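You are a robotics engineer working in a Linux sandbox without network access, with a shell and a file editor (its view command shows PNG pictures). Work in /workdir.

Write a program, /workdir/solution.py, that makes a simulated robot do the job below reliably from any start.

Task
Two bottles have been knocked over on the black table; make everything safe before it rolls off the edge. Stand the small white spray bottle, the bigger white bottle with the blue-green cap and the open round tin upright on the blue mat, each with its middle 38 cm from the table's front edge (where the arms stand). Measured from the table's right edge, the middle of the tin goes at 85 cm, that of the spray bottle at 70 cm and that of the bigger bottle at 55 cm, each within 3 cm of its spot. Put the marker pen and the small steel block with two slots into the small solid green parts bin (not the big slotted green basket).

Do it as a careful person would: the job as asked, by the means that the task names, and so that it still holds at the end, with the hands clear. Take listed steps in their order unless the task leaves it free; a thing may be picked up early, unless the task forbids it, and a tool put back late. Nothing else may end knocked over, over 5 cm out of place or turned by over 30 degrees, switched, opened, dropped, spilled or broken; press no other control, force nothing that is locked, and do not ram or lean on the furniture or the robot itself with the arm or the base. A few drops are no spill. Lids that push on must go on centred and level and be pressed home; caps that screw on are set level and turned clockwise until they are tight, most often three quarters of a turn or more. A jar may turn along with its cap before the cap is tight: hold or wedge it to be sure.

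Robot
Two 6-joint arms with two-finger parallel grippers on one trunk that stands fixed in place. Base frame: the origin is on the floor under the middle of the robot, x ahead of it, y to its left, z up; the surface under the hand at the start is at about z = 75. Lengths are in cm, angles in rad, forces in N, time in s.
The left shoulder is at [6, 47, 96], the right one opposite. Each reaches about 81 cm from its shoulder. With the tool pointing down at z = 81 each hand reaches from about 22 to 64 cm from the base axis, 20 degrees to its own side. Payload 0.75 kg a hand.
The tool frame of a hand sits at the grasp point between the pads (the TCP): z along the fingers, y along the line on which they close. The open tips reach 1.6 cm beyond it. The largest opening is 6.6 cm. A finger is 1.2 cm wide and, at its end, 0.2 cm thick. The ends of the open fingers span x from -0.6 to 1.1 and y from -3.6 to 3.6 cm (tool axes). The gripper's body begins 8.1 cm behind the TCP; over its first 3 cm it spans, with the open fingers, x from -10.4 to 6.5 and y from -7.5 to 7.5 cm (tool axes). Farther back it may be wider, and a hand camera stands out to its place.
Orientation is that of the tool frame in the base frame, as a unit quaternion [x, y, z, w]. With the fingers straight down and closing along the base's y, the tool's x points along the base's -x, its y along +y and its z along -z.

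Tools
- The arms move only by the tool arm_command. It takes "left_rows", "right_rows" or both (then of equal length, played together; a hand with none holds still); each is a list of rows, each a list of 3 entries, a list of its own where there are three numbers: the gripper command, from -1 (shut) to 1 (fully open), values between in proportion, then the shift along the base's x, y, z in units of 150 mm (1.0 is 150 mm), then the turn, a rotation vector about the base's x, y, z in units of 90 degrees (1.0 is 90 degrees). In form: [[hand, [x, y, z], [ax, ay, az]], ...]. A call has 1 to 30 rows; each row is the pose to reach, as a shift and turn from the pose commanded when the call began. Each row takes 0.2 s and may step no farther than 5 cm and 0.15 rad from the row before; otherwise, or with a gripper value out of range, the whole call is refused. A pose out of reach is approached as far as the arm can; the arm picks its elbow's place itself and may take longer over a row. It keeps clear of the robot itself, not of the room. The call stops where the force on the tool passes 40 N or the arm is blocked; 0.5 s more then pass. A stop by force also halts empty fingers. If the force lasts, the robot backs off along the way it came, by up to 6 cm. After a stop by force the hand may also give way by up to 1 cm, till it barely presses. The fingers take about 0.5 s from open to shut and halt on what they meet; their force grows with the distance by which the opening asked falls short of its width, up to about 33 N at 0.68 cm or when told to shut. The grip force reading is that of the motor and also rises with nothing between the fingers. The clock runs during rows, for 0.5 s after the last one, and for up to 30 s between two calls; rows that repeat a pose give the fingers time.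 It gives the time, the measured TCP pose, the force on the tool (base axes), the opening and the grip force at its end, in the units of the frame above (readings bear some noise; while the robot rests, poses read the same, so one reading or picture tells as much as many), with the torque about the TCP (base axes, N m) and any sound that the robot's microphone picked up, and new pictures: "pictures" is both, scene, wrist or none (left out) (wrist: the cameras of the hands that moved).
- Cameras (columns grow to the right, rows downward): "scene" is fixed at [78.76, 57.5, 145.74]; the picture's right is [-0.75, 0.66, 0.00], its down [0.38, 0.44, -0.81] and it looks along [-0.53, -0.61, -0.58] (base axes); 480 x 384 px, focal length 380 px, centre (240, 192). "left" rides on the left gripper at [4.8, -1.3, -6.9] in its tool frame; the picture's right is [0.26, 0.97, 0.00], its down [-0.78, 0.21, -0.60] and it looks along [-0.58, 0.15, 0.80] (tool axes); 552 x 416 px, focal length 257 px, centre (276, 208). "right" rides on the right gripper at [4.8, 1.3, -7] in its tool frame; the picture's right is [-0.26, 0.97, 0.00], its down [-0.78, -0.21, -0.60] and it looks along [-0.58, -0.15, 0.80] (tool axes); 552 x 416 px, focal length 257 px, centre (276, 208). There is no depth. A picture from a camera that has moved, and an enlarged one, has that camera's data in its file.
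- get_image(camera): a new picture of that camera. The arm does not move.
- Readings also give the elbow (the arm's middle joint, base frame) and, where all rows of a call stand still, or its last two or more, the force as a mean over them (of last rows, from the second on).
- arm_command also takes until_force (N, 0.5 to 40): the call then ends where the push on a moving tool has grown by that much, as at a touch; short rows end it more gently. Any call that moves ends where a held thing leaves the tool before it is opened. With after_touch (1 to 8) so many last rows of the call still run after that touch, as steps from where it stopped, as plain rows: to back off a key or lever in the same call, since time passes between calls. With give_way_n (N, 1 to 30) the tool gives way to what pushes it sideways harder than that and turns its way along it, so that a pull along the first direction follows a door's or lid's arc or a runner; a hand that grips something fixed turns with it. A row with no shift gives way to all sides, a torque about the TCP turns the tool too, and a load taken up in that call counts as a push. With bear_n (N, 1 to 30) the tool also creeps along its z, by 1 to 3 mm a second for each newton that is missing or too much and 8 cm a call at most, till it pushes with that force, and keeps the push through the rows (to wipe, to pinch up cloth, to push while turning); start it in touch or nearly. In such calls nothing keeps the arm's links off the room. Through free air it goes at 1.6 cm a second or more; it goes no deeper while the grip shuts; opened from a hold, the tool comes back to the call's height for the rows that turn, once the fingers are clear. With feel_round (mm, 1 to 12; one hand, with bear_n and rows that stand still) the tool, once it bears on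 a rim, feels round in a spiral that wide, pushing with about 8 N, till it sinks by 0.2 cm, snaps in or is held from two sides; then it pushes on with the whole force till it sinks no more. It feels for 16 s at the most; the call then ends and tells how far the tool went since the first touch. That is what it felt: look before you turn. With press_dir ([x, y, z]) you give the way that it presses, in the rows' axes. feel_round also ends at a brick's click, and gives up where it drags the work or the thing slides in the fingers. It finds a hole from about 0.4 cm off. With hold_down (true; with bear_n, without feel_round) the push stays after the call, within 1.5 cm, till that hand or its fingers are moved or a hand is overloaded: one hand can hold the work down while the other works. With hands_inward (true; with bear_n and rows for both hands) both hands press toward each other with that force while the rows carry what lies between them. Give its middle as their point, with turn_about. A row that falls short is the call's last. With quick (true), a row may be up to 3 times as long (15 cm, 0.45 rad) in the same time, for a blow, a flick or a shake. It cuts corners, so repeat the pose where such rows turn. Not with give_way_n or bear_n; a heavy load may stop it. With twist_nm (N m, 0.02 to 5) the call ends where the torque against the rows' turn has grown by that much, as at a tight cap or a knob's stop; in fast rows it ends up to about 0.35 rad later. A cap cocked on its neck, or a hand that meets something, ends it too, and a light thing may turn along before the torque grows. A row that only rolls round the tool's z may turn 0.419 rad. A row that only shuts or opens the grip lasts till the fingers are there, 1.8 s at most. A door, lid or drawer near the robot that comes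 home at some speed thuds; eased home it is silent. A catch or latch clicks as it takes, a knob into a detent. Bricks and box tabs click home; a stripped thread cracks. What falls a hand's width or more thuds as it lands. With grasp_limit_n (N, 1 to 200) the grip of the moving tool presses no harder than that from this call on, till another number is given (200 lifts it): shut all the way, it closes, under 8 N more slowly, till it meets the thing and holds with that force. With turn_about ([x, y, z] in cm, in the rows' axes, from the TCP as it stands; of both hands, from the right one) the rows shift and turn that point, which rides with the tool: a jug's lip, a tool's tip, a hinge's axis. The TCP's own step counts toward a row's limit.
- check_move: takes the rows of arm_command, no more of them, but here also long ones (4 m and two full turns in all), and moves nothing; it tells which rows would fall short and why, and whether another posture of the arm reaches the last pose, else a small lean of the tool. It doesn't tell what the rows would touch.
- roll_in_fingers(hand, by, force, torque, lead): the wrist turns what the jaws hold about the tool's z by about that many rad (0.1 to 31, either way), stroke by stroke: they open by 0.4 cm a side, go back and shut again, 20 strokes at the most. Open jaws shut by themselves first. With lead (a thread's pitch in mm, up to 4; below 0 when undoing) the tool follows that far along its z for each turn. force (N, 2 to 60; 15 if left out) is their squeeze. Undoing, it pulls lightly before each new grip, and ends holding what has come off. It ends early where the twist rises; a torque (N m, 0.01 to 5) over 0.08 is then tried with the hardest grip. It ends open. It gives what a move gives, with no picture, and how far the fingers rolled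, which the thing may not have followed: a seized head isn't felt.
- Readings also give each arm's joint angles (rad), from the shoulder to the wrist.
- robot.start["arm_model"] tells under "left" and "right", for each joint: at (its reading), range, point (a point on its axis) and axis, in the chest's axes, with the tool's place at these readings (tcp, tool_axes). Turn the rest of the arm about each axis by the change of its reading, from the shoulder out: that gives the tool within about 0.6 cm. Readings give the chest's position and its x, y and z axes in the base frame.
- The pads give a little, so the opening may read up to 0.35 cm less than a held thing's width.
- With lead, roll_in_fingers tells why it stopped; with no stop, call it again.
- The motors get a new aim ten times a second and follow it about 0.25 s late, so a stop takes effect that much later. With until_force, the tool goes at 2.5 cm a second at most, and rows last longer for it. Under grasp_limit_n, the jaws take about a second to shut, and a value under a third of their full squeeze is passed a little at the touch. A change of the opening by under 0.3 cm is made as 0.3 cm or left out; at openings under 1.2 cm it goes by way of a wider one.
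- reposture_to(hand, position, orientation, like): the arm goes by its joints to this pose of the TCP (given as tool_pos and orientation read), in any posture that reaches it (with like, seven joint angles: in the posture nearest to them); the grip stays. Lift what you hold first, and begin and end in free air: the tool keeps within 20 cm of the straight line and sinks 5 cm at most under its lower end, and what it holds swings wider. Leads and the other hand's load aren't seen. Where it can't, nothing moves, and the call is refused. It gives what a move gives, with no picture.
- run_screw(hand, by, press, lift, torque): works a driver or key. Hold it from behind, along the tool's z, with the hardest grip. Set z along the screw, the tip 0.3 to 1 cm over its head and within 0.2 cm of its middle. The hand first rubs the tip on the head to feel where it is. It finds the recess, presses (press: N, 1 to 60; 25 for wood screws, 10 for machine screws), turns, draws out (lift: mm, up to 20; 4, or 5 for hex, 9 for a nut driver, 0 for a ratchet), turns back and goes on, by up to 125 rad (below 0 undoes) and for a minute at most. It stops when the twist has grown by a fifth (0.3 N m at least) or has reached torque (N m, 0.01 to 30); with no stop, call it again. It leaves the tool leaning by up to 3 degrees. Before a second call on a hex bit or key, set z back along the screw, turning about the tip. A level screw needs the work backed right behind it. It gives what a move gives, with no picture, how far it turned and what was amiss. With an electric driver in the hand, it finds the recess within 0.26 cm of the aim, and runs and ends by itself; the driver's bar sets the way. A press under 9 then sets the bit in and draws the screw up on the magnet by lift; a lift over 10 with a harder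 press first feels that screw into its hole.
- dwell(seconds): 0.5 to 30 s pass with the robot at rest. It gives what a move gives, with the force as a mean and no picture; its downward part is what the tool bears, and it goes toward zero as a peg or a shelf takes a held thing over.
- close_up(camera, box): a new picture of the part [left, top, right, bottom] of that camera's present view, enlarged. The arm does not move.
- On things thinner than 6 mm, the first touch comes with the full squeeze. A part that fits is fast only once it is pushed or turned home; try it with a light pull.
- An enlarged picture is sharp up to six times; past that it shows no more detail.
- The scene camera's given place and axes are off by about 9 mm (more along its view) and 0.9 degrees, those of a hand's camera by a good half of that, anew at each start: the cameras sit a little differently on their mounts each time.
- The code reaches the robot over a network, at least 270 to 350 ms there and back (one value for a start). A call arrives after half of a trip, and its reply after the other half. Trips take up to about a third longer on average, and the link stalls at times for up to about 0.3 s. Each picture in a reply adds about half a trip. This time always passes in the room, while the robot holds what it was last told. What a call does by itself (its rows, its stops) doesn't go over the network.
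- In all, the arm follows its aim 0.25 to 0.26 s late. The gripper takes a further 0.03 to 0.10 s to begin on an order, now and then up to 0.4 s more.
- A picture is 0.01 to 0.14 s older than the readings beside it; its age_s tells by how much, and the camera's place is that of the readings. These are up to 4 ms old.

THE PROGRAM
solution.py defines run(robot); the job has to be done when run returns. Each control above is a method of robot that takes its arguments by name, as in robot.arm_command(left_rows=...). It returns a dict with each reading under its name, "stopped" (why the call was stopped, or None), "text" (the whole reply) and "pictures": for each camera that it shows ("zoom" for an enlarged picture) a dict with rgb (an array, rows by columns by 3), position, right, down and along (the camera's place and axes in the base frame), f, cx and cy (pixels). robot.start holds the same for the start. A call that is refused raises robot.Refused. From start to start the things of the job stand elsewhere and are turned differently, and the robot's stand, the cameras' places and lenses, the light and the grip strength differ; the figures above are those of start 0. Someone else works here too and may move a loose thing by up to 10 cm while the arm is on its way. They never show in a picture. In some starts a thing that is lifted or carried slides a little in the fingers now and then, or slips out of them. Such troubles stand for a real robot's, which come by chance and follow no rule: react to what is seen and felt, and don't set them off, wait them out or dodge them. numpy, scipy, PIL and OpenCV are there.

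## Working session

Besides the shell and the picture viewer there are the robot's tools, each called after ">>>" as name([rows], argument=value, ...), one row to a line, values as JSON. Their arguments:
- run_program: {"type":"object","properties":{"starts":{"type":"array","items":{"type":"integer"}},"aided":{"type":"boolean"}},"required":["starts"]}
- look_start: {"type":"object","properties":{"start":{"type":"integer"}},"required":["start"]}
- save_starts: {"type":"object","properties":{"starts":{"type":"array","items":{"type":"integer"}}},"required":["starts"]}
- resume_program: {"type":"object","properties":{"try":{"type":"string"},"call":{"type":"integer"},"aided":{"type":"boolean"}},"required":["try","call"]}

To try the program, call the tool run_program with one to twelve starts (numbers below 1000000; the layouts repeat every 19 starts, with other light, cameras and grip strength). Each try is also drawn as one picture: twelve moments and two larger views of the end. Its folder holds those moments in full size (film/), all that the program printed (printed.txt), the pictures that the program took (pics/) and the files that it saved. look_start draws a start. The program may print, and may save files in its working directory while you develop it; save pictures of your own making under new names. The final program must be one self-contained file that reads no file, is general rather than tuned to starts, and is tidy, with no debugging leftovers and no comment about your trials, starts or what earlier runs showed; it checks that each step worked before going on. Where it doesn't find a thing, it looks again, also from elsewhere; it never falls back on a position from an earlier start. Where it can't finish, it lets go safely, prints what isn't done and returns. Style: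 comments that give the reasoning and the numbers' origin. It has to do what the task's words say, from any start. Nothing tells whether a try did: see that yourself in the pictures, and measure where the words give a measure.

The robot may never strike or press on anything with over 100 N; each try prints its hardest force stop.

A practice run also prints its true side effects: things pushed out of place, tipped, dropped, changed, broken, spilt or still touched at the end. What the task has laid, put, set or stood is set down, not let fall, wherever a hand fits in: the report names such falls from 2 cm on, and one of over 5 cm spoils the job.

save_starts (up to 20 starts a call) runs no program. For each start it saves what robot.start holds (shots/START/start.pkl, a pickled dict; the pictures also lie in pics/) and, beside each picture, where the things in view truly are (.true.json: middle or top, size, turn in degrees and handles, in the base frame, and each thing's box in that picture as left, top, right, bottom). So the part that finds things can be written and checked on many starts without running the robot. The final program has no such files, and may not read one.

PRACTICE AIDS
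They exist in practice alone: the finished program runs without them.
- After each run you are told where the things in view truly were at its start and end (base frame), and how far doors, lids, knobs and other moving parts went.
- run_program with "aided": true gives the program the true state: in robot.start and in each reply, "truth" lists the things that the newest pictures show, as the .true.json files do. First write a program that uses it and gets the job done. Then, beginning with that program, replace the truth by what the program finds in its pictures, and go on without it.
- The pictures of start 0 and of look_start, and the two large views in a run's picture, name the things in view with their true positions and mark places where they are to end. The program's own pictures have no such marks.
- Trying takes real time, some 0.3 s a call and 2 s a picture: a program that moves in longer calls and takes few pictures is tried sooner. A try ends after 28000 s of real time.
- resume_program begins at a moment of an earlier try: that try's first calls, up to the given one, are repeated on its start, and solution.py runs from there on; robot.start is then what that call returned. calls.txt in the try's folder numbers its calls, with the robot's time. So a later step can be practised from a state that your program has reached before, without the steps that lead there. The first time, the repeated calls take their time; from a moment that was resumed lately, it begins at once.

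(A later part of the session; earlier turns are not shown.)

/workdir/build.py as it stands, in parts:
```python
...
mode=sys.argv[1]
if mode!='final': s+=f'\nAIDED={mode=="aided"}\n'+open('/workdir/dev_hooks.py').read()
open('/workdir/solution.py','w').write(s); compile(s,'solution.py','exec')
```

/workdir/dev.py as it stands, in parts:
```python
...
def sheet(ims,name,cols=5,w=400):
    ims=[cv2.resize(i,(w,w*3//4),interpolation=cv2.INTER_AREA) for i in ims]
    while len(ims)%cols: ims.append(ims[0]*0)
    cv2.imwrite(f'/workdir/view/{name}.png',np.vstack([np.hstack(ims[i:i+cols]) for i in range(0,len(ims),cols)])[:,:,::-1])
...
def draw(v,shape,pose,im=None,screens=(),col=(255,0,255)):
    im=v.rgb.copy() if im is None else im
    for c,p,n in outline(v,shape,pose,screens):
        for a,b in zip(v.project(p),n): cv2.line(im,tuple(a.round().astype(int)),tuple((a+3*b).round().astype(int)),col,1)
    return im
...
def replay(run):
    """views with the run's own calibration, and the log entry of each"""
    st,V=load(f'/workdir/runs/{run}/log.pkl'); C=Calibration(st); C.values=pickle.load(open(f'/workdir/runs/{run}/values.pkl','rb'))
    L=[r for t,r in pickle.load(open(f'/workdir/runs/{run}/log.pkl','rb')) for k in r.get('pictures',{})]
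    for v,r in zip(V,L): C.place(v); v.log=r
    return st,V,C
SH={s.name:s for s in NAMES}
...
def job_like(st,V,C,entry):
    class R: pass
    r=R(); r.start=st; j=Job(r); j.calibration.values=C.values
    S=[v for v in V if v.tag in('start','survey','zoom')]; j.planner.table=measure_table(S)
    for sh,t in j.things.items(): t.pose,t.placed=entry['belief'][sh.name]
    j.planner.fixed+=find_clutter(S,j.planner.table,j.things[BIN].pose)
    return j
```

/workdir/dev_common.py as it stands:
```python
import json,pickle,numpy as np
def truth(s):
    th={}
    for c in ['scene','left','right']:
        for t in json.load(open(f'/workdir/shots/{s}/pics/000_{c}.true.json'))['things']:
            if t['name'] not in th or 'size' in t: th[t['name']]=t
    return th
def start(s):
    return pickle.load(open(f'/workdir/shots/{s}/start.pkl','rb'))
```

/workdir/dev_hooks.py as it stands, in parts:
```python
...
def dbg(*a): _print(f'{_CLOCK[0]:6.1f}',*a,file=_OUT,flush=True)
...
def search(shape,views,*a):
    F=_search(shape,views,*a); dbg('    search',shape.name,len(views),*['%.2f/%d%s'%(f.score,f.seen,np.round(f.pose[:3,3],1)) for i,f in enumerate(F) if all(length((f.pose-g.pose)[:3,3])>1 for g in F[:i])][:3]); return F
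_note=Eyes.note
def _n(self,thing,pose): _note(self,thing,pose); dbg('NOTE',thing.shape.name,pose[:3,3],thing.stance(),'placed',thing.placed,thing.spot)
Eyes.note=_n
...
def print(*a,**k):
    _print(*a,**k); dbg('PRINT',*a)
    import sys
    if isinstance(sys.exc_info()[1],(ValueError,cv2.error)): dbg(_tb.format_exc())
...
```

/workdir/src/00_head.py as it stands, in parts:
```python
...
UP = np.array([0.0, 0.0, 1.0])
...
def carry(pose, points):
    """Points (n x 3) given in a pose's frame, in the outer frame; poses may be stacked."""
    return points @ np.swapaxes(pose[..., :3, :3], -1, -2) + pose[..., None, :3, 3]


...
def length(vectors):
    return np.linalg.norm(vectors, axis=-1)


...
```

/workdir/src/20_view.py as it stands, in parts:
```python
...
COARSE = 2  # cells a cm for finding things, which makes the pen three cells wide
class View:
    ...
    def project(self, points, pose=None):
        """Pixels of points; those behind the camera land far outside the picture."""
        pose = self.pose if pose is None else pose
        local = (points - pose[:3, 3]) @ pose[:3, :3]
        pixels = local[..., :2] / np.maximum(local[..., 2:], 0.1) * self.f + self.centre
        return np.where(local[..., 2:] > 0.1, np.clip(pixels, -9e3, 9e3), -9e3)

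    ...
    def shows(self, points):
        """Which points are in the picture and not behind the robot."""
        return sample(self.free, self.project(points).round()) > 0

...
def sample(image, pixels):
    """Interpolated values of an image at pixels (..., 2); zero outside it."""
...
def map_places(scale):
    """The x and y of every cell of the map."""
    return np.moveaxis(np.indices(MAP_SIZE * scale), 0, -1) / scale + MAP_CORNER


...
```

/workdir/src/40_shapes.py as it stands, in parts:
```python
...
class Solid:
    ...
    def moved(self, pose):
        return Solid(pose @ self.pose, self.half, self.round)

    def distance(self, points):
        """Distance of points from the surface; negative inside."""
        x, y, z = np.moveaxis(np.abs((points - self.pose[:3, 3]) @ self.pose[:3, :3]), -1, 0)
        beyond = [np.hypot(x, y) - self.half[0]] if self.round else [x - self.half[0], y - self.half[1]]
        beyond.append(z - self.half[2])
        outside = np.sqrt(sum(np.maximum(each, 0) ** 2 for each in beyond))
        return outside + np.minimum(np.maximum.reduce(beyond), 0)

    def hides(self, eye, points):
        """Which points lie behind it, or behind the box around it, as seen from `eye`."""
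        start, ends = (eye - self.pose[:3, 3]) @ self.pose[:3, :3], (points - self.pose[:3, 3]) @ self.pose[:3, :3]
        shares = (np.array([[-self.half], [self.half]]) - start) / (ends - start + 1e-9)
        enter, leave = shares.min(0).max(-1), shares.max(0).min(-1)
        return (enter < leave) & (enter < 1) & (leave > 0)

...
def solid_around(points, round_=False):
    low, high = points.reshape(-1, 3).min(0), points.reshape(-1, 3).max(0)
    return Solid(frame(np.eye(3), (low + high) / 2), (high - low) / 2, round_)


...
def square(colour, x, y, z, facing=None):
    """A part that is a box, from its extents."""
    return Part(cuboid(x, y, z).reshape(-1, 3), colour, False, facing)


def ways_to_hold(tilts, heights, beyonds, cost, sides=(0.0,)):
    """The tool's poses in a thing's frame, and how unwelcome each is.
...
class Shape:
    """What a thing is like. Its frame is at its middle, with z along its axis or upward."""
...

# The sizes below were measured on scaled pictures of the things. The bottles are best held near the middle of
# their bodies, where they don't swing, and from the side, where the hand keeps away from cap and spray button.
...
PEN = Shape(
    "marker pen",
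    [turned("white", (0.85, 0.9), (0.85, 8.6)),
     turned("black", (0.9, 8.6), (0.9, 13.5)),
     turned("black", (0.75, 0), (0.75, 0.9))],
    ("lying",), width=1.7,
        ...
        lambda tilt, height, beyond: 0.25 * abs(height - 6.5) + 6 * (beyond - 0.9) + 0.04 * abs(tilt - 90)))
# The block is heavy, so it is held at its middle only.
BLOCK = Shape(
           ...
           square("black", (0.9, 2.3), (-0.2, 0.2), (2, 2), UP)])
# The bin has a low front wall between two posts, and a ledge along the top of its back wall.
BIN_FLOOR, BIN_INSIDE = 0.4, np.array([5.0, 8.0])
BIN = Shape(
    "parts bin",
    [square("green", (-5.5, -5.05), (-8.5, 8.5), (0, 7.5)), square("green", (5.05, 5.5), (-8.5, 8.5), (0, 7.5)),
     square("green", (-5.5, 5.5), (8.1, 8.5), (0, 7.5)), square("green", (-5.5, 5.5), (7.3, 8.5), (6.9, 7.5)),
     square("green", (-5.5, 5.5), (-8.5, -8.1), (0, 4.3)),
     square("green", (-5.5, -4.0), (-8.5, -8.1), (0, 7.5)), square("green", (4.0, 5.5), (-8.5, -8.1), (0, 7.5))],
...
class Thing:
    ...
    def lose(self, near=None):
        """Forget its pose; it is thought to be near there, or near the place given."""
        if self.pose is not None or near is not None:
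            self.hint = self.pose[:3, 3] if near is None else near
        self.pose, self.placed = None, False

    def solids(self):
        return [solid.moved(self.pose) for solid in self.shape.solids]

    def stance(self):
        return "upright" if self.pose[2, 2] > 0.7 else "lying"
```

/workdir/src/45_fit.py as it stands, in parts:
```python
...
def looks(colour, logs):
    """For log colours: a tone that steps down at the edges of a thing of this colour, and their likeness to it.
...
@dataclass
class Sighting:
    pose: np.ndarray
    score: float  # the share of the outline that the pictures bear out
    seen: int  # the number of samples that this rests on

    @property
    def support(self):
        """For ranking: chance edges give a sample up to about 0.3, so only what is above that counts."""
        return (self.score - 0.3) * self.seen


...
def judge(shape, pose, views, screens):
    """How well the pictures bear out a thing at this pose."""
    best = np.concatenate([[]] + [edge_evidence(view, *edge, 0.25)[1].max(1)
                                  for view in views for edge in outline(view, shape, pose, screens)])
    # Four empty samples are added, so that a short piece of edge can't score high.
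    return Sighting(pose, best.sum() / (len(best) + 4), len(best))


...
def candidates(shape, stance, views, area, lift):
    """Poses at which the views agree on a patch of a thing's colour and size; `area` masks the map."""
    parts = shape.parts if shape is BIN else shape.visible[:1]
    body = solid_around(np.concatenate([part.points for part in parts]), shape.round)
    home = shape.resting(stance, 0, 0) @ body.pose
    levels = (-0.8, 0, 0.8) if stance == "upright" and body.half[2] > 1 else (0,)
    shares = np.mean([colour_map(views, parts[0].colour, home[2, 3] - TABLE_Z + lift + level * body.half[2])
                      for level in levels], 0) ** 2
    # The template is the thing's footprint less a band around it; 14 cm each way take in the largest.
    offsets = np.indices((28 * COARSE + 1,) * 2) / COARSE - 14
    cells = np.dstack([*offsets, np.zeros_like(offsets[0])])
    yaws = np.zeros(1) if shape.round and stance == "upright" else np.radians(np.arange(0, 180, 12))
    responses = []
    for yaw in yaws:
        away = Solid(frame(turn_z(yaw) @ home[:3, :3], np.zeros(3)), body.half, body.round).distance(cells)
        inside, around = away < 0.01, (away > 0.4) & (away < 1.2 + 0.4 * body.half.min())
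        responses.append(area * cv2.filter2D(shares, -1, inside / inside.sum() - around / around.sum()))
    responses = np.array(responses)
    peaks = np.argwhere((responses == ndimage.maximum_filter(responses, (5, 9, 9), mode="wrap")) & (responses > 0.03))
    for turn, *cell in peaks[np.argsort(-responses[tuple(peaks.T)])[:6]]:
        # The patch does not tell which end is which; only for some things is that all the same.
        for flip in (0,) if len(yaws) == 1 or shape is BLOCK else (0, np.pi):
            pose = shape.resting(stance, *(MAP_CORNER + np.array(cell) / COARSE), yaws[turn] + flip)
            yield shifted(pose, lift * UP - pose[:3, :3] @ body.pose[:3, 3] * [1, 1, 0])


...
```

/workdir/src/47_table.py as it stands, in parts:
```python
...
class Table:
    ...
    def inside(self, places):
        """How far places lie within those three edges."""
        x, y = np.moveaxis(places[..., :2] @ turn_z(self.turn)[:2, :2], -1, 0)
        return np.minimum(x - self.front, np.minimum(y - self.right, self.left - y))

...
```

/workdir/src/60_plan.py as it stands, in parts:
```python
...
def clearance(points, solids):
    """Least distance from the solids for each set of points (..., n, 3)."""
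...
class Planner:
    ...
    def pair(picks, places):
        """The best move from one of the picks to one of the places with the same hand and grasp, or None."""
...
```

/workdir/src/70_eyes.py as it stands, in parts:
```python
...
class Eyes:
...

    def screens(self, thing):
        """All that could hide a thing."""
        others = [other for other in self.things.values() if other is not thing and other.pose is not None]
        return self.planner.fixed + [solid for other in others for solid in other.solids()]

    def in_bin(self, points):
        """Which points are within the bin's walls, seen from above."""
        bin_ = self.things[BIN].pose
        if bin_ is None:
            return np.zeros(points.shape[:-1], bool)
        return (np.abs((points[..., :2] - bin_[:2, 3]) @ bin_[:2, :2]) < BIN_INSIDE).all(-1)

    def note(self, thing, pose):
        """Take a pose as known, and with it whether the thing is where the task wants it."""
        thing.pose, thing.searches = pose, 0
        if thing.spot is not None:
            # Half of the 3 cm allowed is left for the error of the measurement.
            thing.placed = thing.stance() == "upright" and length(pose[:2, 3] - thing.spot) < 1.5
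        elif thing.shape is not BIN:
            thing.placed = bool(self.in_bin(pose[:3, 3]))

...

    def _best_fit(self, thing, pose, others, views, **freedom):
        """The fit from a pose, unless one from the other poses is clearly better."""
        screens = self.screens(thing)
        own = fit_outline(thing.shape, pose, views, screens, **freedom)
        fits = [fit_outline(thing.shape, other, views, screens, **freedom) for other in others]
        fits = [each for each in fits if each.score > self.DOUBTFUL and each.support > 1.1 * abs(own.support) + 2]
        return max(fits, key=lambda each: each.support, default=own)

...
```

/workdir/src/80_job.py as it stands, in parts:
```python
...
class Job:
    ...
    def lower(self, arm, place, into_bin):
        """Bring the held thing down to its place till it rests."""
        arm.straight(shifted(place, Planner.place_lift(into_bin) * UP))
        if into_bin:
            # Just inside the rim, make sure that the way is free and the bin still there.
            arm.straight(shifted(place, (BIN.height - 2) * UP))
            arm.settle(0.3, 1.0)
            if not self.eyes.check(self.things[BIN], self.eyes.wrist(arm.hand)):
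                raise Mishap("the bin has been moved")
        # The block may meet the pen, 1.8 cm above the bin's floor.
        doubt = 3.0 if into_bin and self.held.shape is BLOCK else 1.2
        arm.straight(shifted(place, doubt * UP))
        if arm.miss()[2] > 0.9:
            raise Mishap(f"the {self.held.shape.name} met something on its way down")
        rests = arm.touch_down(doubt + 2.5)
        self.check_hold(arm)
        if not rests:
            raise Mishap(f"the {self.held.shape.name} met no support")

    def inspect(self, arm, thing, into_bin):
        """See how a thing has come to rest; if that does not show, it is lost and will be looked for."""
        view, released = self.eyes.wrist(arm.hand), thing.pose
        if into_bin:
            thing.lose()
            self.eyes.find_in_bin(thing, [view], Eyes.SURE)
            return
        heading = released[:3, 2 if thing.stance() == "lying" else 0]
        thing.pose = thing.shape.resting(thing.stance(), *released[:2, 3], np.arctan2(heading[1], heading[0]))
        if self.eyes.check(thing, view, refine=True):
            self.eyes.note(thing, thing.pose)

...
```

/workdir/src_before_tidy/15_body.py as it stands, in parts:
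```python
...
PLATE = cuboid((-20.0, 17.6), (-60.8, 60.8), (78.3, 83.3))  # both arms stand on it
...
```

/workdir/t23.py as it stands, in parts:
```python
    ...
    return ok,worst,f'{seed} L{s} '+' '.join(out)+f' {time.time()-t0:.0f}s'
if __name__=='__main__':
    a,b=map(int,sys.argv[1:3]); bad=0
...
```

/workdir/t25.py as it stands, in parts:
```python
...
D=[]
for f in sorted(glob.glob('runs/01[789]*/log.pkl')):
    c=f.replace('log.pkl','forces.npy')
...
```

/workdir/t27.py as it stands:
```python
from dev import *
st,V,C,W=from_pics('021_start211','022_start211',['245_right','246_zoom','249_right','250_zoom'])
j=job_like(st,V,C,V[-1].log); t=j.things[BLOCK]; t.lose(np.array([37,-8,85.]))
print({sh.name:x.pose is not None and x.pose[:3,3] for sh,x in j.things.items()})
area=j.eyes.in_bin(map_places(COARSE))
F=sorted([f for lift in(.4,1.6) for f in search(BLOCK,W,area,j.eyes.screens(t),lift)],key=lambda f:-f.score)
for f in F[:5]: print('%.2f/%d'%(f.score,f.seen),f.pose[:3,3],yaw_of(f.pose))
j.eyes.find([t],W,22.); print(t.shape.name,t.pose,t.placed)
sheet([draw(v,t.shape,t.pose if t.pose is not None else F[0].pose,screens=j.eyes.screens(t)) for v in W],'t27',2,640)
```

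View /workdir/view/t28.png

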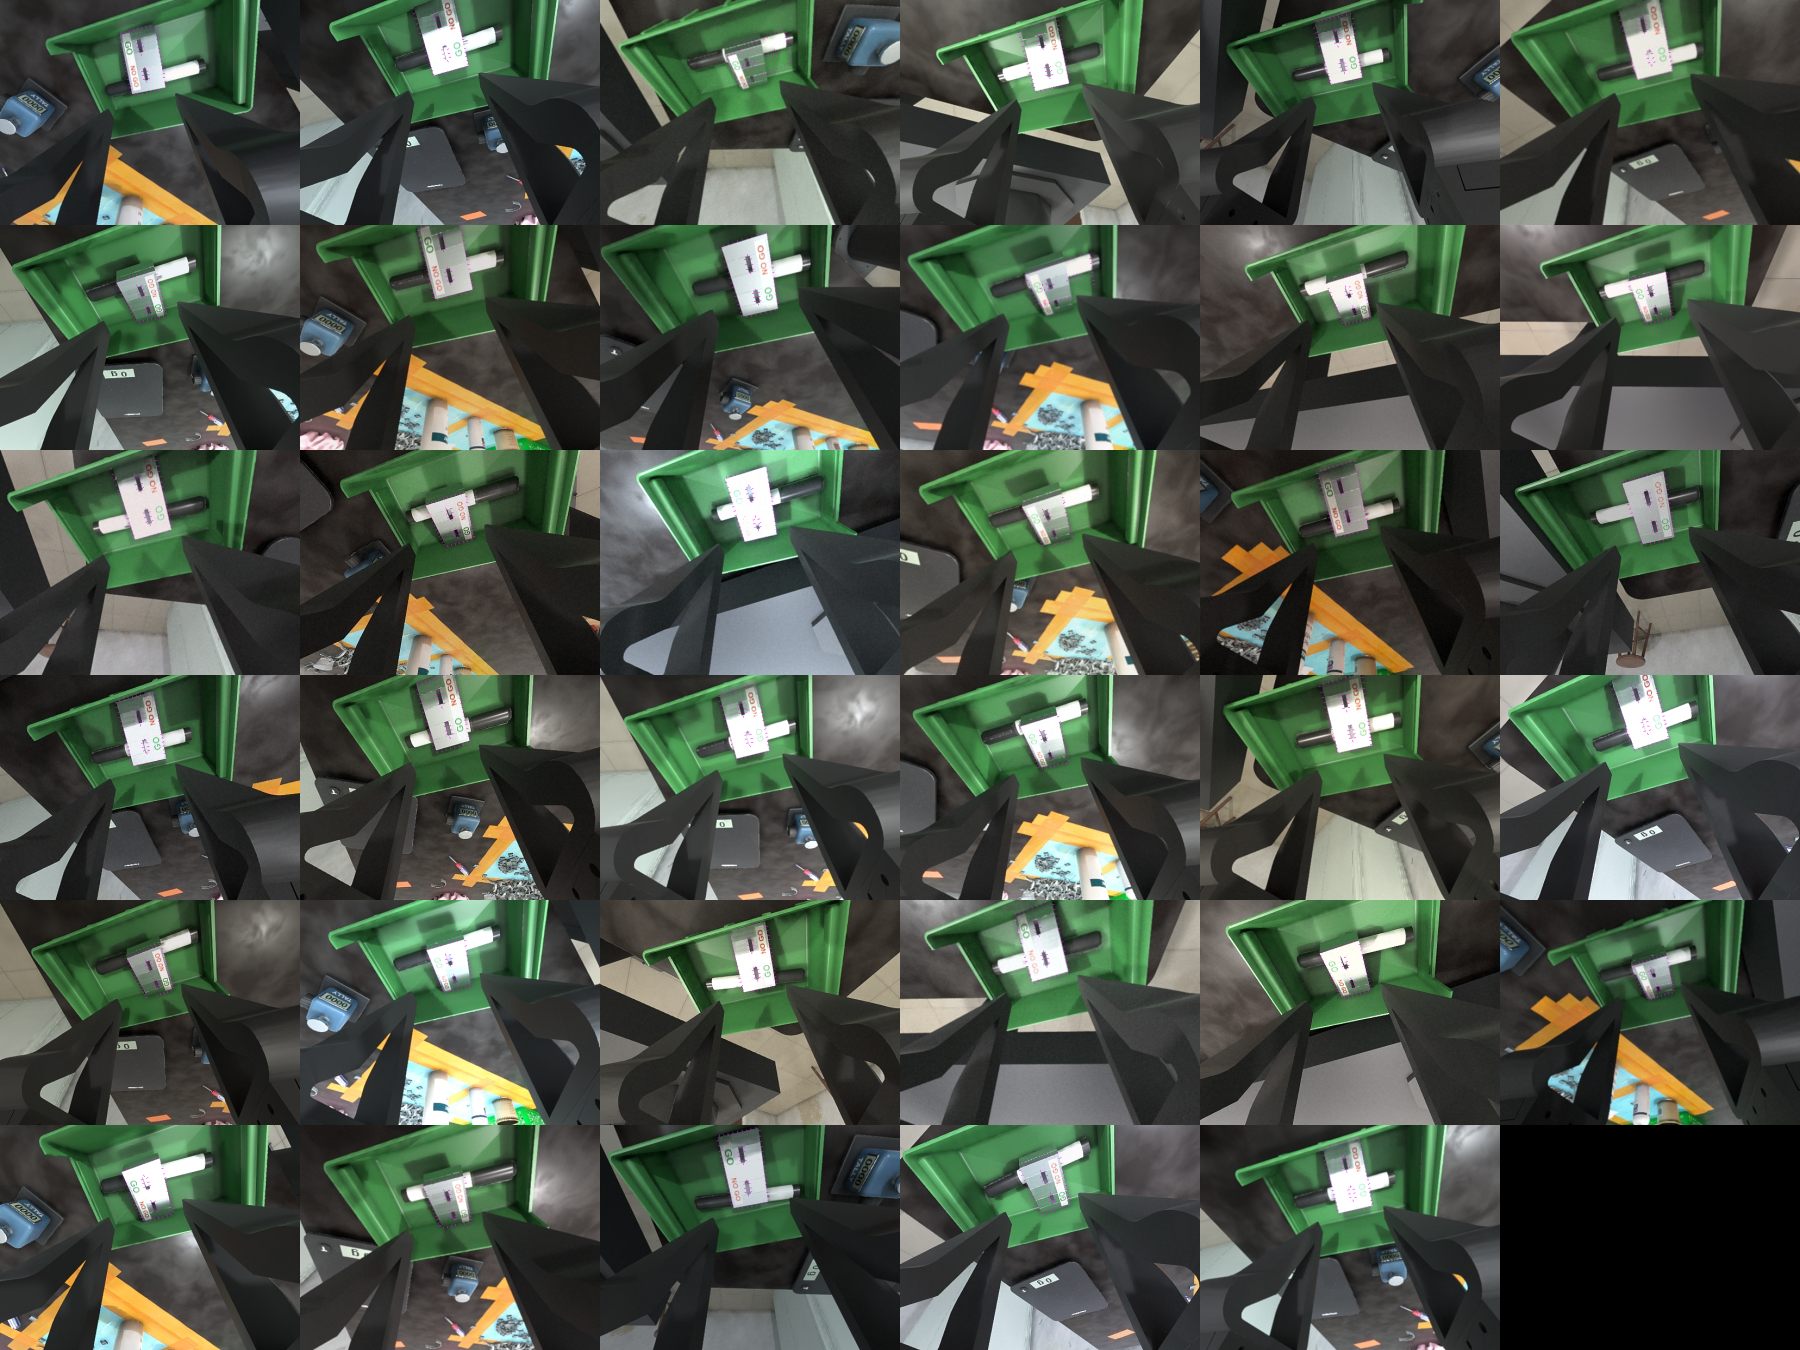

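```bash
cd /workdir && cp -r src src_v1 && python - <<'EOF'
import re
def sub(path,a,b):
    s=open(path).read(); assert s.count(a)==1,(path,a,s.count(a)); open(path,'w').write(s.replace(a,b))
p='src/40_shapes.py'
s=open(p).read()
i=s.index('# The block is heavy, so it is held'); j=s.index('# The bin has a low front wall')
s=s[:i]+'''# The block lies with its two slots up, but a fall may leave it upside down, on its side or on end.
BLOCK = block(7.0, 4.0, 2.0, slots=[(-2.3, -0.9), (0.9, 2.3)])
BLOCKS = (BLOCK, block(7.0, 4.0, 2.0), block(7.0, 2.0, 4.0), block(4.0, 2.0, 7.0))
'''+s[j:]
open(p,'w').write(s)
sub(p,'''# The sizes below were measured''','''def block(long, wide, high, slots=()):
    """The steel block as it rests on one of its faces. Only its top shows bright; its sides mirror the table."""
    x, y, top = (-long / 2, long / 2), (-wide / 2, wide / 2), (high, high)
    # It is heavy, so it is held at its middle, or right above that.
    ways = ways_to_hold(range(0, 51, 10), (max(high - 2, 1.0),), (0.85, 1.15),
                        lambda tilt, height, beyond: 0.04 * tilt + beyond - 0.85)
    marks = [square("white", x, y, top, UP)] + [square("black", slot, (-0.2, 0.2), top, UP) for slot in slots]
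    return Shape("steel block", [square(None, x, y, (0, high))], ("upright",), wide, ways, marks)


# The sizes below were measured''')
sub(p,'''    def solids(self):
        return [solid.moved(self.pose)''','''    def forms(self):
        """The shapes in which it may turn up."""
        return BLOCKS if self.shape in BLOCKS else (self.shape,)

    def solids(self):
        return [solid.moved(self.pose)''')
p='src/45_fit.py'
sub(p,'''class Sighting:
    pose''','''class Sighting:
    shape: Shape
    pose''')
sub(p,'return Sighting(pose, best','return Sighting(shape, pose, best')
sub(p,'or shape is BLOCK else','or shape in BLOCKS else')
p='src/80_job.py'
sub(p,'into_bin and self.held.shape is BLOCK','into_bin and self.held.shape in BLOCKS')
sub(p,'self.eyes.note(thing, thing.pose)','self.eyes.note(thing, thing.shape, thing.pose)')
p='src/70_eyes.py'
s=open(p).read()
i=s.index('    def note(self'); j=s.index('    def _best_fit')
s=s[:i]+'''    def note(self, thing, shape, pose):
        """Take a pose as known, and with it whether the thing is where the task wants it."""
        thing.shape, thing.pose, thing.searches = shape, pose, 0
        if thing.spot is not None:
            # Half of the 3 cm allowed is left for the error of the measurement.
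            thing.placed = thing.stance() == "upright" and length(pose[:2, 3] - thing.spot) < 1.5
        elif shape is not BIN:
            thing.placed = bool(self.in_bin(pose[:3, 3]))

    def _credible(self, thing, sighting):
        """Whether a sighting is clear, well on the table, and where nothing else is known to be."""
        shape, pose = sighting.shape, sighting.pose
        # The block's plain bright top has the most look-alikes, such as labels and displays.
        least = self.FOUND + 0.08 * (shape in BLOCKS)
        if sighting.score < least or sighting.seen < 2 * self.ENOUGH or self.planner.table.inside(pose[:3, 3]) < 1.2:
            return False
        points, body = carry(pose, shape.points), shape.solids[0].moved(pose)
        return (clearance(points, self.planner.fixed) > -1.2
                and all(body.distance(other.pose[:3, 3]) > -0.3 and clearance(points, other.solids()) > -0.6
                        for other in self.others(thing)))

    def find(self, things, views, reach=np.inf):
        """Search for things, within `reach` of their hints."""
        # The big things come first, as they may hide parts of the small ones.
        small = [thing for thing in things if thing.shape in (PEN, *BLOCKS)]
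        self._find_on_table([thing for thing in things if thing not in small], views, reach)
        expected = [thing for thing in small if thing.hint is not None and self.in_bin(thing.hint)]
        for thing in expected:
            self.find_in_bin(thing, views, self.FOUND)
        self._find_on_table([thing for thing in small if thing.pose is None], views, reach)
        for thing in small:
            if thing.pose is None and thing not in expected:
                self.find_in_bin(thing, views, self.FOUND)

    def _find_on_table(self, things, views, reach):
        places, found = map_places(COARSE), []
        open_ = (self.planner.table.inside(places) > 0) & (places[..., 0] > PLATE[..., 0].max()) & ~self.in_bin(places)
        for thing in things:
            area = open_ if thing.hint is None else open_ & (length(places - thing.hint[:2]) < reach)
            found += [(each, thing) for shape in thing.forms()
                      for each in search(shape, views, area, self.screens(thing))]
        # White things resemble each other, so the clearest sightings claim their places first.
        clearest = {thing: max([each.score for each, owner in found if owner is thing], default=0) for thing in things}
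        for sighting, thing in sorted(found, key=lambda pair: (-clearest[pair[1]], -pair[0].support)):
            if thing.pose is None and self._credible(thing, sighting):
                if thing.hint is not None and length(sighting.pose[:3, 3] - thing.hint) < 1:
                    thing.alarms += 1
                self.note(thing, sighting.shape, sighting.pose)

    def _covers_floor(self, thing, sighting, view):
        """The share of a sighting's bright part at which the view has neither the bin's green nor its other content."""
        part, eye = sighting.shape.visible[0].points, view.pose[:3, 3]
        points = carry(sighting.pose, part.mean(0) + 0.7 * (solid_around(part).points() - part.mean(0)))
        own = view.shows(points) & (looks("green", sample(view.logs, view.project(points)))[1] < 0.8)
        for other in self.others(thing):
            # What lies in the bin could pass for this thing even from behind it.
            ends = eye + 2 * (points - eye) if other.placed and other.spot is None else points
            own &= ~np.any([solid.hides(eye, ends) for solid in other.solids()], 0)
        return own.mean()

    def find_in_bin(self, thing, views, least):
        """Search for a thing in the bin; the block may lean on the pen there."""
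        lifts = (BIN_FLOOR,) if thing.shape is PEN else (BIN_FLOOR, BIN_FLOOR + 1.2)
        area = self.in_bin(map_places(COARSE))
        found = [each for shape, lift in itertools.product(thing.forms(), lifts)
                 for each in search(shape, views, area, self.screens(thing), lift)]
        for sighting in sorted(found, key=lambda each: -each.support):
            # The bin is full of edges, so an outline alone proves nothing there.
            if (sighting.score >= least and sighting.seen >= self.ENOUGH and self.in_bin(sighting.pose[:3, 3])
                    and any(self._covers_floor(thing, sighting, view) > 0.35 for view in views)):
                self.note(thing, sighting.shape, sighting.pose)
                return

'''+s[j:]
open(p,'w').write(s)
sub(p,'''    def screens(self, thing):
        """All that could hide a thing."""
        others = [other for other in self.things.values() if other is not thing and other.pose is not None]
        return self.planner.fixed + [solid for other in others for solid in other.solids()]
''','''    def others(self, thing):
        return [other for other in self.things.values() if other is not thing and other.pose is not None]

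    def screens(self, thing):
        """All that could hide a thing."""
        return self.planner.fixed + [solid for other in self.others(thing) for solid in other.solids()]
''')
sub('dev_hooks.py','''def _n(self,thing,pose): _note(self,thing,pose); dbg('NOTE',thing.shape.name,pose''','''def _n(self,thing,shape,pose): _note(self,thing,shape,pose); dbg('NOTE',thing.shape.name,thing.shape.height,pose''')
EOF
grep -n "find_in_bin\|\.note(" src/*.py
cat > t28.py <<'EOF'
# in-bin sightings: positives and negatives, with the floor test
from dev import *
import multiprocessing as mp
def one(run):
    st,V,C=replay(run); out=[]; j=None; pen=None
    for i,v in enumerate(V):
        if v.camera=='scene' or v.tag!='inspect' or v.log.get('current') not in(PEN.name,BLOCK.name): continue
        j=j or job_like(st,V,C,v.log)
        for sh,t in j.things.items(): t.shape=sh; t.pose,t.placed=v.log['belief'][sh.name]
        cur=SH[v.log['current']]
        if not j.eyes.in_bin(j.things[cur].pose[:3,3]): continue
        for sh,pos in [(cur,True)]+([(BLOCK,False)] if cur is PEN and not j.things[BLOCK].placed else []):
            t=j.things[sh]; t.lose(); scr=j.eyes.screens(t); area=j.eyes.in_bin(map_places(COARSE)); t0=time.process_time()
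            F=[f for s in t.forms() for lift in((.4,) if sh is PEN else(.4,1.6)) for f in search(s,[v],area,scr,lift) if f.seen>=25 and f.score>=.5 and j.eyes.in_bin(f.pose[:3,3])]
            cov=[j.eyes._covers_floor(t,f,v) for f in F]; dt=time.process_time()-t0
            j.eyes.find_in_bin(t,[v],.5)
            k=int(np.argmax([f.support for f in F])) if F else None
            out.append(f'{run} {i} {sh.name[:3]} {pos} found {t.placed} form {t.forms().index(t.shape)} '+('none' if k is None else 'best %.2f/%d cover %.2f; max cover %.2f'%(F[k].score,F[k].seen,cov[k],max(cov)))+' %.1fs'%dt)
    return out
if __name__=='__main__':
    runs=sorted(os.path.basename(os.path.dirname(f)) for f in glob.glob('runs/01[789]*/log.pkl')+glob.glob('runs/02[02]*/log.pkl')); O=[]
    with mp.Pool(2) as p:
        for o in p.imap(one,runs): O+=o
    for l in sorted(O,key=lambda l:l.split()[2:4]): print(l)
EOF
python t27.py | tail -6; (time OMP_NUM_THREADS=1 timeout 560 python t28.py) 2>&1 | grep -v " mar True found True" | tail -90
```

```text
src/70_eyes.py:84:            self.find_in_bin(thing, views, self.FOUND)
src/70_eyes.py:88:                self.find_in_bin(thing, views, self.FOUND)
src/70_eyes.py:103:                self.note(thing, sighting.shape, sighting.pose)
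src/70_eyes.py:116:    def find_in_bin(self, thing, views, least):
src/70_eyes.py:126:                self.note(thing, sighting.shape, sighting.pose)
src/80_job.py:249:            self.eyes.find_in_bin(thing, [view], Eyes.SURE)
src/80_job.py:254:            self.eyes.note(thing, thing.shape, thing.pose)
0.54/28 [ 29.9  -37.56  76.23] 80.05115960483731
0.53/30 [ 29.76 -36.98  76.32] 87.85245244056796
steel block [[-0.9  -0.44 -0.   39.24]
 [ 0.44 -0.9   0.   -6.9 ]
 [-0.    0.    1.   77.  ]
 [ 0.    0.    0.    1.  ]] False
017_start38 65 ste False found False form 0 best 0.86/38 cover 0.00; max cover 0.00 0.9s
017_start40 72 ste False found False form 0 best 0.84/28 cover 0.00; max cover 0.14 0.9s
017_start42 74 ste False found False form 0 best 0.77/28 cover 0.00; max cover 0.05 0.9s
017_start43 57 ste False found False form 0 best 0.83/31 cover 0.00; max cover 0.06 0.9s
017_start44 56 ste False found False form 0 best 0.82/26 cover 0.00; max cover 0.05 0.9s
017_start45 60 ste False found False form 0 best 0.82/35 cover 0.00; max cover 0.00 0.9s
017_start46 65 ste False found True form 1 best 0.83/26 cover 0.00; max cover 0.37 1.0s
017_start47 81 ste False found False form 0 best 0.81/28 cover 0.00; max cover 0.14 0.8s
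017_start48 55 ste False found False form 0 best 0.59/37 cover 0.00; max cover 0.11 0.8s
017_start49 77 ste False found False form 0 best 0.85/32 cover 0.00; max cover 0.00 0.8s
017_start50 107 ste False found False form 0 best 0.86/36 cover 0.00; max cover 0.00 0.8s
017_start51 93 ste False found True form 3 best 0.85/36 cover 0.00; max cover 0.93 0.8s
018_start52 63 ste False found False form 0 best 0.81/37 cover 0.00; max cover 0.00 0.9s
018_start53 59 ste False found False form 0 best 0.84/29 cover 0.00; max cover 0.05 1.0s
018_start54 66 ste False found False form 0 best 0.83/35 cover 0.00; max cover 0.05 0.8s
018_start55 73 ste False found False form 0 best 0.83/29 cover 0.00; max cover 0.34 0.9s
018_start56 66 ste False found False form 0 best 0.82/36 cover 0.00; max cover 0.00 0.7s
018_start58 74 ste False found True form 1 best 0.78/27 cover 0.00; max cover 0.37 0.8s
018_start59 64 ste False found False form 0 best 0.82/26 cover 0.00; max cover 0.10 0.9s
018_start60 54 ste False found False form 0 best 0.84/32 cover 0.05; max cover 0.05 0.8s
018_start65 70 ste False found False form 0 best 0.82/27 cover 0.00; max cover 0.31 1.0s
018_start68 71 ste False found False form 0 best 0.79/27 cover 0.00; max cover 0.23 1.0s
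019_start101 57 ste False found False form 0 best 0.82/27 cover 0.00; max cover 0.05 0.9s
019_start102 80 ste False found False form 0 best 0.63/44 cover 0.00; max cover 0.05 0.9s
019_start103 63 ste False found False form 0 best 0.65/43 cover 0.29; max cover 0.31 1.0s
019_start104 80 ste False found False form 0 best 0.82/27 cover 0.00; max cover 0.14 0.9s
019_start105 55 ste False found False form 0 best 0.85/36 cover 0.00; max cover 0.34 0.8s
019_start107 67 ste False found False form 0 best 0.84/38 cover 0.00; max cover 0.00 0.9s
019_start108 73 ste False found True form 3 best 0.83/37 cover 0.00; max cover 0.87 0.9s
019_start111 62 ste False found False form 0 best 0.84/28 cover 0.00; max cover 0.05 0.8s
019_start113 56 ste False found False form 0 best 0.84/37 cover 0.00; max cover 0.00 0.7s
019_start114 64 ste False found False form 0 best 0.84/35 cover 0.00; max cover 0.00 0.7s
019_start117 54 ste False found False form 0 best 0.83/26 cover 0.05; max cover 0.05 0.8s
019_start118 66 ste False found False form 0 best 0.81/29 cover 0.05; max cover 0.14 0.9s
020_start102 56 ste False found False form 0 best 0.83/32 cover 0.00; max cover 0.05 0.8s
020_start107 79 ste False found False form 0 best 0.85/38 cover 0.00; max cover 0.00 1.0s
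022_start211 71 ste False found False form 0 best 0.80/30 cover 0.00; max cover 0.10 1.0s
017_start38 76 ste True found True form 0 best 0.79/61 cover 0.71; max cover 0.71 1.0s
017_start40 81 ste True found True form 0 best 0.73/55 cover 0.71; max cover 0.71 1.1s
017_start42 83 ste True found True form 0 best 0.58/61 cover 0.37; max cover 0.71 1.1s
017_start43 66 ste True found True form 0 best 0.75/53 cover 0.69; max cover 0.69 1.1s
017_start44 65 ste True found True form 0 best 0.75/62 cover 0.71; max cover 0.71 1.0s
017_start45 69 ste True found True form 0 best 0.71/54 cover 0.57; max cover 0.71 1.0s
017_start46 74 ste True found True form 0 best 0.76/52 cover 0.86; max cover 0.86 1.0s
017_start47 100 ste True found True form 0 best 0.81/55 cover 0.69; max cover 0.71 0.9s
017_start48 64 ste True found True form 0 best 0.85/63 cover 0.71; max cover 1.00 0.9s
017_start49 86 ste True found True form 0 best 0.62/55 cover 0.37; max cover 0.71 0.9s
017_start50 116 ste True found True form 0 best 0.66/53 cover 0.71; max cover 0.71 1.1s
017_start51 111 ste True found True form 0 best 0.75/53 cover 0.83; max cover 0.83 1.0s
018_start52 72 ste True found True form 0 best 0.77/56 cover 0.71; max cover 0.71 1.1s
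018_start53 78 ste True found True form 0 best 0.75/52 cover 0.86; max cover 0.86 0.9s
018_start54 75 ste True found True form 0 best 0.70/63 cover 0.71; max cover 0.71 1.0s
018_start55 82 ste True found True form 0 best 0.69/50 cover 0.66; max cover 0.81 0.9s
018_start56 75 ste True found True form 0 best 0.73/63 cover 0.71; max cover 0.71 1.0s
018_start58 83 ste True found True form 0 best 0.85/61 cover 0.66; max cover 0.73 1.1s
018_start59 73 ste True found True form 0 best 0.77/63 cover 0.71; max cover 0.80 1.0s
018_start60 63 ste True found True form 0 best 0.76/63 cover 0.71; max cover 0.71 1.1s
018_start65 79 ste True found True form 0 best 0.71/63 cover 0.71; max cover 0.71 1.0s
018_start68 80 ste True found True form 0 best 0.70/53 cover 0.71; max cover 0.71 1.1s
019_start101 75 ste True found True form 0 best 0.70/65 cover 0.71; max cover 0.71 1.1s
019_start102 98 ste True found True form 0 best 0.71/54 cover 0.71; max cover 0.71 1.1s
019_start103 72 ste True found True form 0 best 0.78/52 cover 0.86; max cover 0.86 1.0s
019_start104 91 ste True found True form 0 best 0.69/53 cover 0.86; max cover 0.86 1.0s
019_start105 64 ste True found True form 0 best 0.82/53 cover 0.71; max cover 0.80 1.0s
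019_start108 90 ste True found True form 0 best 0.75/61 cover 0.69; max cover 0.71 1.0s
019_start111 71 ste True found True form 0 best 0.84/54 cover 0.74; max cover 0.76 1.0s
019_start113 65 ste True found True form 0 best 0.73/49 cover 0.86; max cover 0.86 0.9s
019_start114 75 ste True found True form 0 best 0.68/58 cover 0.71; max cover 0.71 1.0s
019_start117 64 ste True found True form 0 best 0.71/51 cover 0.80; max cover 0.83 1.1s
019_start118 75 ste True found True form 0 best 0.82/65 cover 0.57; max cover 1.00 1.0s
020_start102 65 ste True found True form 0 best 0.68/54 cover 0.54; max cover 0.57 1.1s
022_start211 80 ste True found True form 0 best 0.65/63 cover 0.71; max cover 0.71 1.1s

real	1m36.293s
user	3m3.749s
sys	0m2.489s
```

```bash
cd /workdir && cat > t29.py <<'EOF'
from dev import *
ims=[]
for run,i in(('017_start46',65),('017_start51',93),('018_start58',74),('019_start108',73),('018_start55',73),('019_start105',55)):
    st,V,C=replay(run); v=V[i]; j=job_like(st,V,C,v.log); p=j.things[PEN]; p.lose(); j.eyes.find_in_bin(p,[v],.5); t=j.things[BLOCK]; t.lose(); scr=j.eyes.screens(t); area=j.eyes.in_bin(map_places(COARSE))
    F=[f for s in t.forms() for lift in(.4,1.6) for f in search(s,[v],area,scr,lift) if f.seen>=25 and f.score>=.5 and j.eyes.in_bin(f.pose[:3,3])]
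    f=max(F,key=lambda f:j.eyes._covers_floor(t,f,v)); print(run,BLOCKS.index(f.shape),f.score,f.seen,f.pose[:3,3],f.pose[:3,2],p.pose[:3,3])
    ims.append(draw(v,f.shape,f.pose,draw(v,PEN,p.pose,col=(0,255,255)),screens=scr))
sheet(ims,'t29',3,552)
EOF
python t29.py
```

```text
017_start46 1 0.5365655557624007 33 [ 26.37 -41.39  77.35] [0.04 0.02 1.  ] [ 29.27 -40.58  76.23]
017_start51 3 0.6311696663460074 26 [ 23.46 -17.48  79.6 ] [-0.38  0.04  0.92] [ 29.47 -20.68  76.58]
018_start58 1 0.5151625522696299 37 [ 24.88 -35.74  77.3 ] [ 0.06 -0.04  1.  ] [ 26.24 -37.01  76.03]
019_start108 3 0.5561318103176871 25 [ 23.85 -18.91  79.84] [-0.27  0.02  0.96] [ 29.19 -20.5   76.64]
018_start55 1 0.6480718132964259 33 [ 31.36 -34.02  79.43] [-0.08  0.21  0.97] [ 33.15 -33.53  76.12]
019_start105 1 0.6454305240692785 32 [ 31.15 -43.43  79.6 ] [-0.02  0.01  1.  ] [ 31.03 -45.61  76.43]
```

View /workdir/view/t29.png

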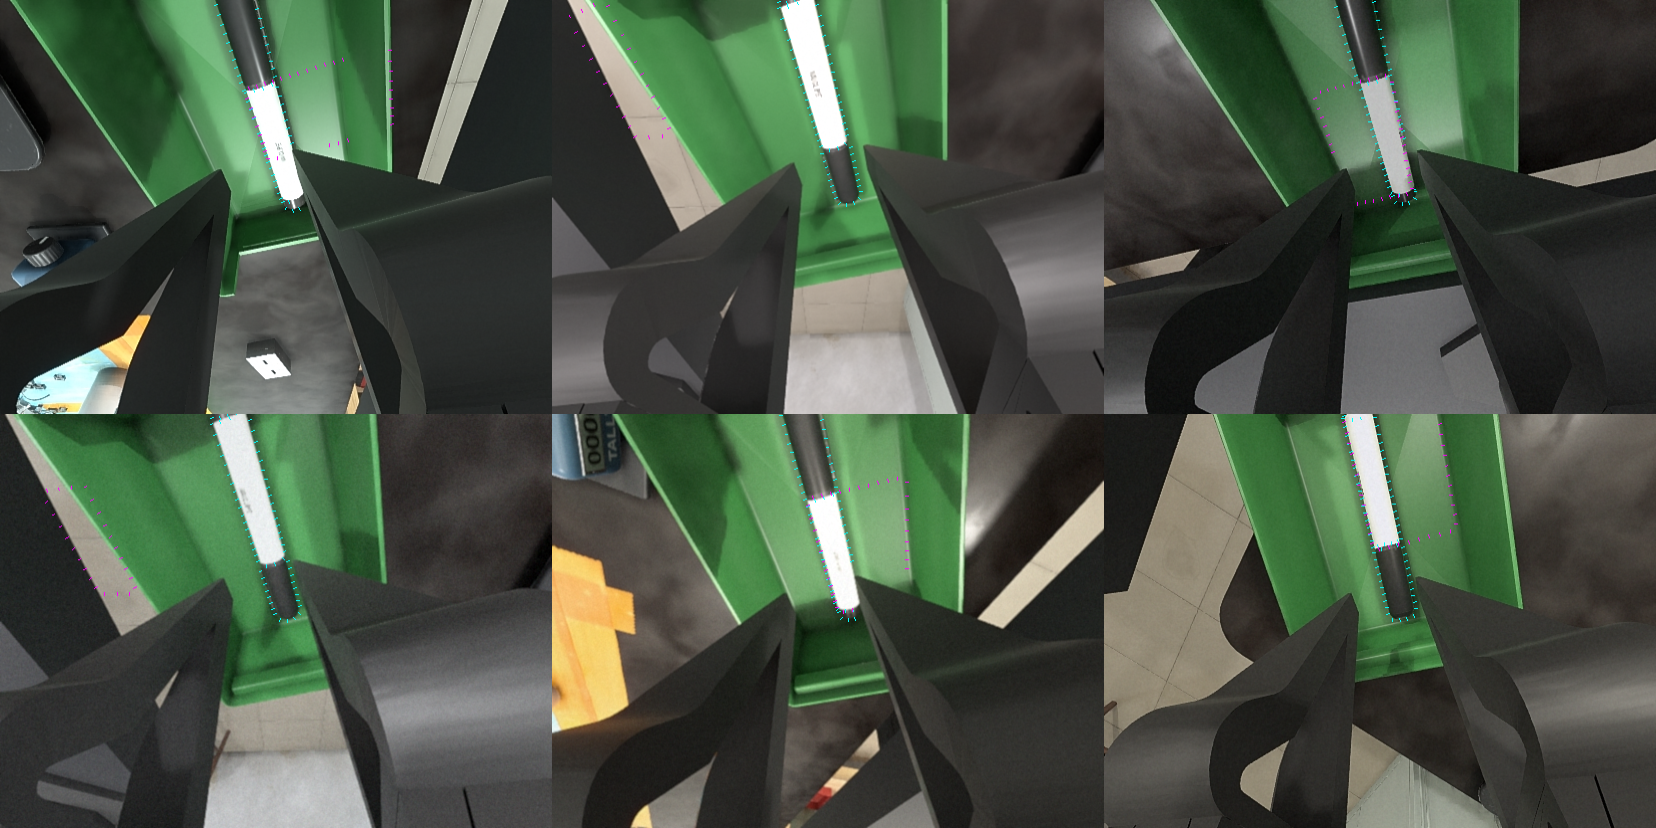

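```bash
cd /workdir && python - <<'EOF'
def sub(path,a,b):
    s=open(path).read(); assert s.count(a)==1,(path,a,s.count(a)); open(path,'w').write(s.replace(a,b))
p='src/70_eyes.py'
sub(p,'[1] < 0.8)','[1] < 0.5)')
sub(p,'''            # The bin is full of edges, so an outline alone proves nothing there.
            if (sighting.score >= least and sighting.seen >= self.ENOUGH and self.in_bin(sighting.pose[:3, 3])
                    and any(self._covers_floor(thing, sighting, view) > 0.35 for view in views)):''','''            inside = self.in_bin(carry(sighting.pose, sighting.shape.points)).mean()
            # The bin is full of edges, so an outline alone proves nothing. Across the pen, the block covers about 0.7.
            if (sighting.score >= least and sighting.seen >= self.ENOUGH and inside > 0.7
                    and any(self._covers_floor(thing, sighting, view) > 0.4 for view in views)):''')
sub('t28.py','j.eyes.in_bin(f.pose[:3,3])]','j.eyes.in_bin(carry(f.pose,f.shape.points)).mean()>.7]')
EOF
(time OMP_NUM_THREADS=1 timeout 560 python t28.py) > /tmp/t28.out 2>&1; grep -c "mar True found True" /tmp/t28.out; grep -v "mar True found True" /tmp/t28.out | awk '{print $3,$4,$6,$8,$10,$12,$15}' | sort | uniq -c | sort -k2,4 -k8 | awk '{printf "%s | ", $0; if (NR%3==0) print ""}'
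```

```text
37
      4        |       1 ste False False 0 0.59/37 0.00; 0.00 |       1 ste False False 0 0.77/28 0.00; 0.00 | 
      1 ste False False 0 0.81/37 0.00; 0.00 |       1 ste False False 0 0.82/26 0.00; 0.00 |       1 ste False False 0 0.82/35 0.00; 0.00 | 
      1 ste False False 0 0.82/36 0.00; 0.00 |       1 ste False False 0 0.83/35 0.00; 0.00 |       1 ste False False 0 0.83/37 0.00; 0.00 | 
      1 ste False False 0 0.84/28 0.00; 0.00 |       1 ste False False 0 0.84/35 0.00; 0.00 |       1 ste False False 0 0.84/37 0.00; 0.00 | 
      1 ste False False 0 0.84/38 0.00; 0.00 |       1 ste False False 0 0.85/32 0.00; 0.00 |       1 ste False False 0 0.85/36 0.00; 0.00 | 
      1 ste False False 0 0.85/38 0.00; 0.00 |       1 ste False False 0 0.86/36 0.00; 0.00 |       1 ste False False 0 0.86/38 0.00; 0.00 | 
      1 ste False False 0 0.63/44 0.00; 0.05 |       1 ste False False 0 0.80/30 0.00; 0.05 |       1 ste False False 0 0.81/28 0.00; 0.05 | 
      1 ste False False 0 0.82/26 0.00; 0.05 |       1 ste False False 0 0.82/27 0.00; 0.05 |       1 ste False False 0 0.83/26 0.05; 0.05 | 
      1 ste False False 0 0.83/31 0.00; 0.05 |       1 ste False False 0 0.83/32 0.00; 0.05 |       1 ste False False 0 0.84/28 0.00; 0.05 | 
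      1 ste False False 0 0.84/29 0.00; 0.05 |       1 ste False False 0 0.84/32 0.05; 0.05 |       1 ste False False 0 0.83/29 0.00; 0.09 | 
      1 ste False False 0 0.79/27 0.00; 0.10 |       1 ste False False 0 0.65/43 0.09; 0.11 |       1 ste False False 0 0.82/27 0.00; 0.11 | 
      1 ste False False 0 0.81/29 0.05; 0.14 |       1 ste False False 0 0.82/27 0.00; 0.14 |       1 ste False False 0 0.83/26 0.00; 0.14 | 
      1 ste False False 0 0.78/27 0.00; 0.23 |       1 ste False False 0 0.85/36 0.00; 0.23 |       1 ste True True 0 0.68/54 0.40; 0.49 | 
      1 ste True True 0 0.58/61 0.23; 0.62 |       1 ste True True 0 0.62/55 0.37; 0.63 |       1 ste True True 0 0.68/58 0.69; 0.69 | 
      1 ste True True 0 0.75/53 0.60; 0.69 |       1 ste True True 0 0.81/55 0.66; 0.69 |       1 ste True True 0 0.65/63 0.71; 0.71 | 
      1 ste True True 0 0.66/53 0.69; 0.71 |       1 ste True True 0 0.70/53 0.63; 0.71 |       1 ste True True 0 0.70/63 0.71; 0.71 | 
      1 ste True True 0 0.70/65 0.71; 0.71 |       1 ste True True 0 0.71/54 0.57; 0.71 |       1 ste True True 0 0.71/54 0.71; 0.71 | 
      1 ste True True 0 0.71/63 0.71; 0.71 |       1 ste True True 0 0.73/55 0.63; 0.71 |       1 ste True True 0 0.73/63 0.71; 0.71 | 
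      1 ste True True 0 0.75/61 0.66; 0.71 |       1 ste True True 0 0.75/62 0.71; 0.71 |       1 ste True True 0 0.76/63 0.71; 0.71 | 
      1 ste True True 0 0.77/56 0.69; 0.71 |       1 ste True True 0 0.79/61 0.66; 0.71 |       1 ste True True 0 0.85/61 0.66; 0.73 | 
      1 ste True True 0 0.76/52 0.74; 0.74 |       1 ste True True 0 0.69/50 0.54; 0.76 |       1 ste True True 0 0.84/54 0.74; 0.76 | 
      1 ste True True 0 0.69/53 0.77; 0.77 |       1 ste True True 0 0.71/51 0.77; 0.77 |       1 ste True True 0 0.78/52 0.74; 0.77 | 
      1 ste True True 0 0.77/63 0.71; 0.80 |       1 ste True True 0 0.82/53 0.71; 0.80 |       1 ste True True 0 0.75/53 0.74; 0.81 | 
      1 ste True True 0 0.75/52 0.77; 0.83 |       1 ste True True 0 0.73/49 0.86; 0.86 |       1 ste True True 0 0.82/65 0.57; 1.00 | 
      1 ste True True 0 0.85/63 0.71; 1.00 | 
```

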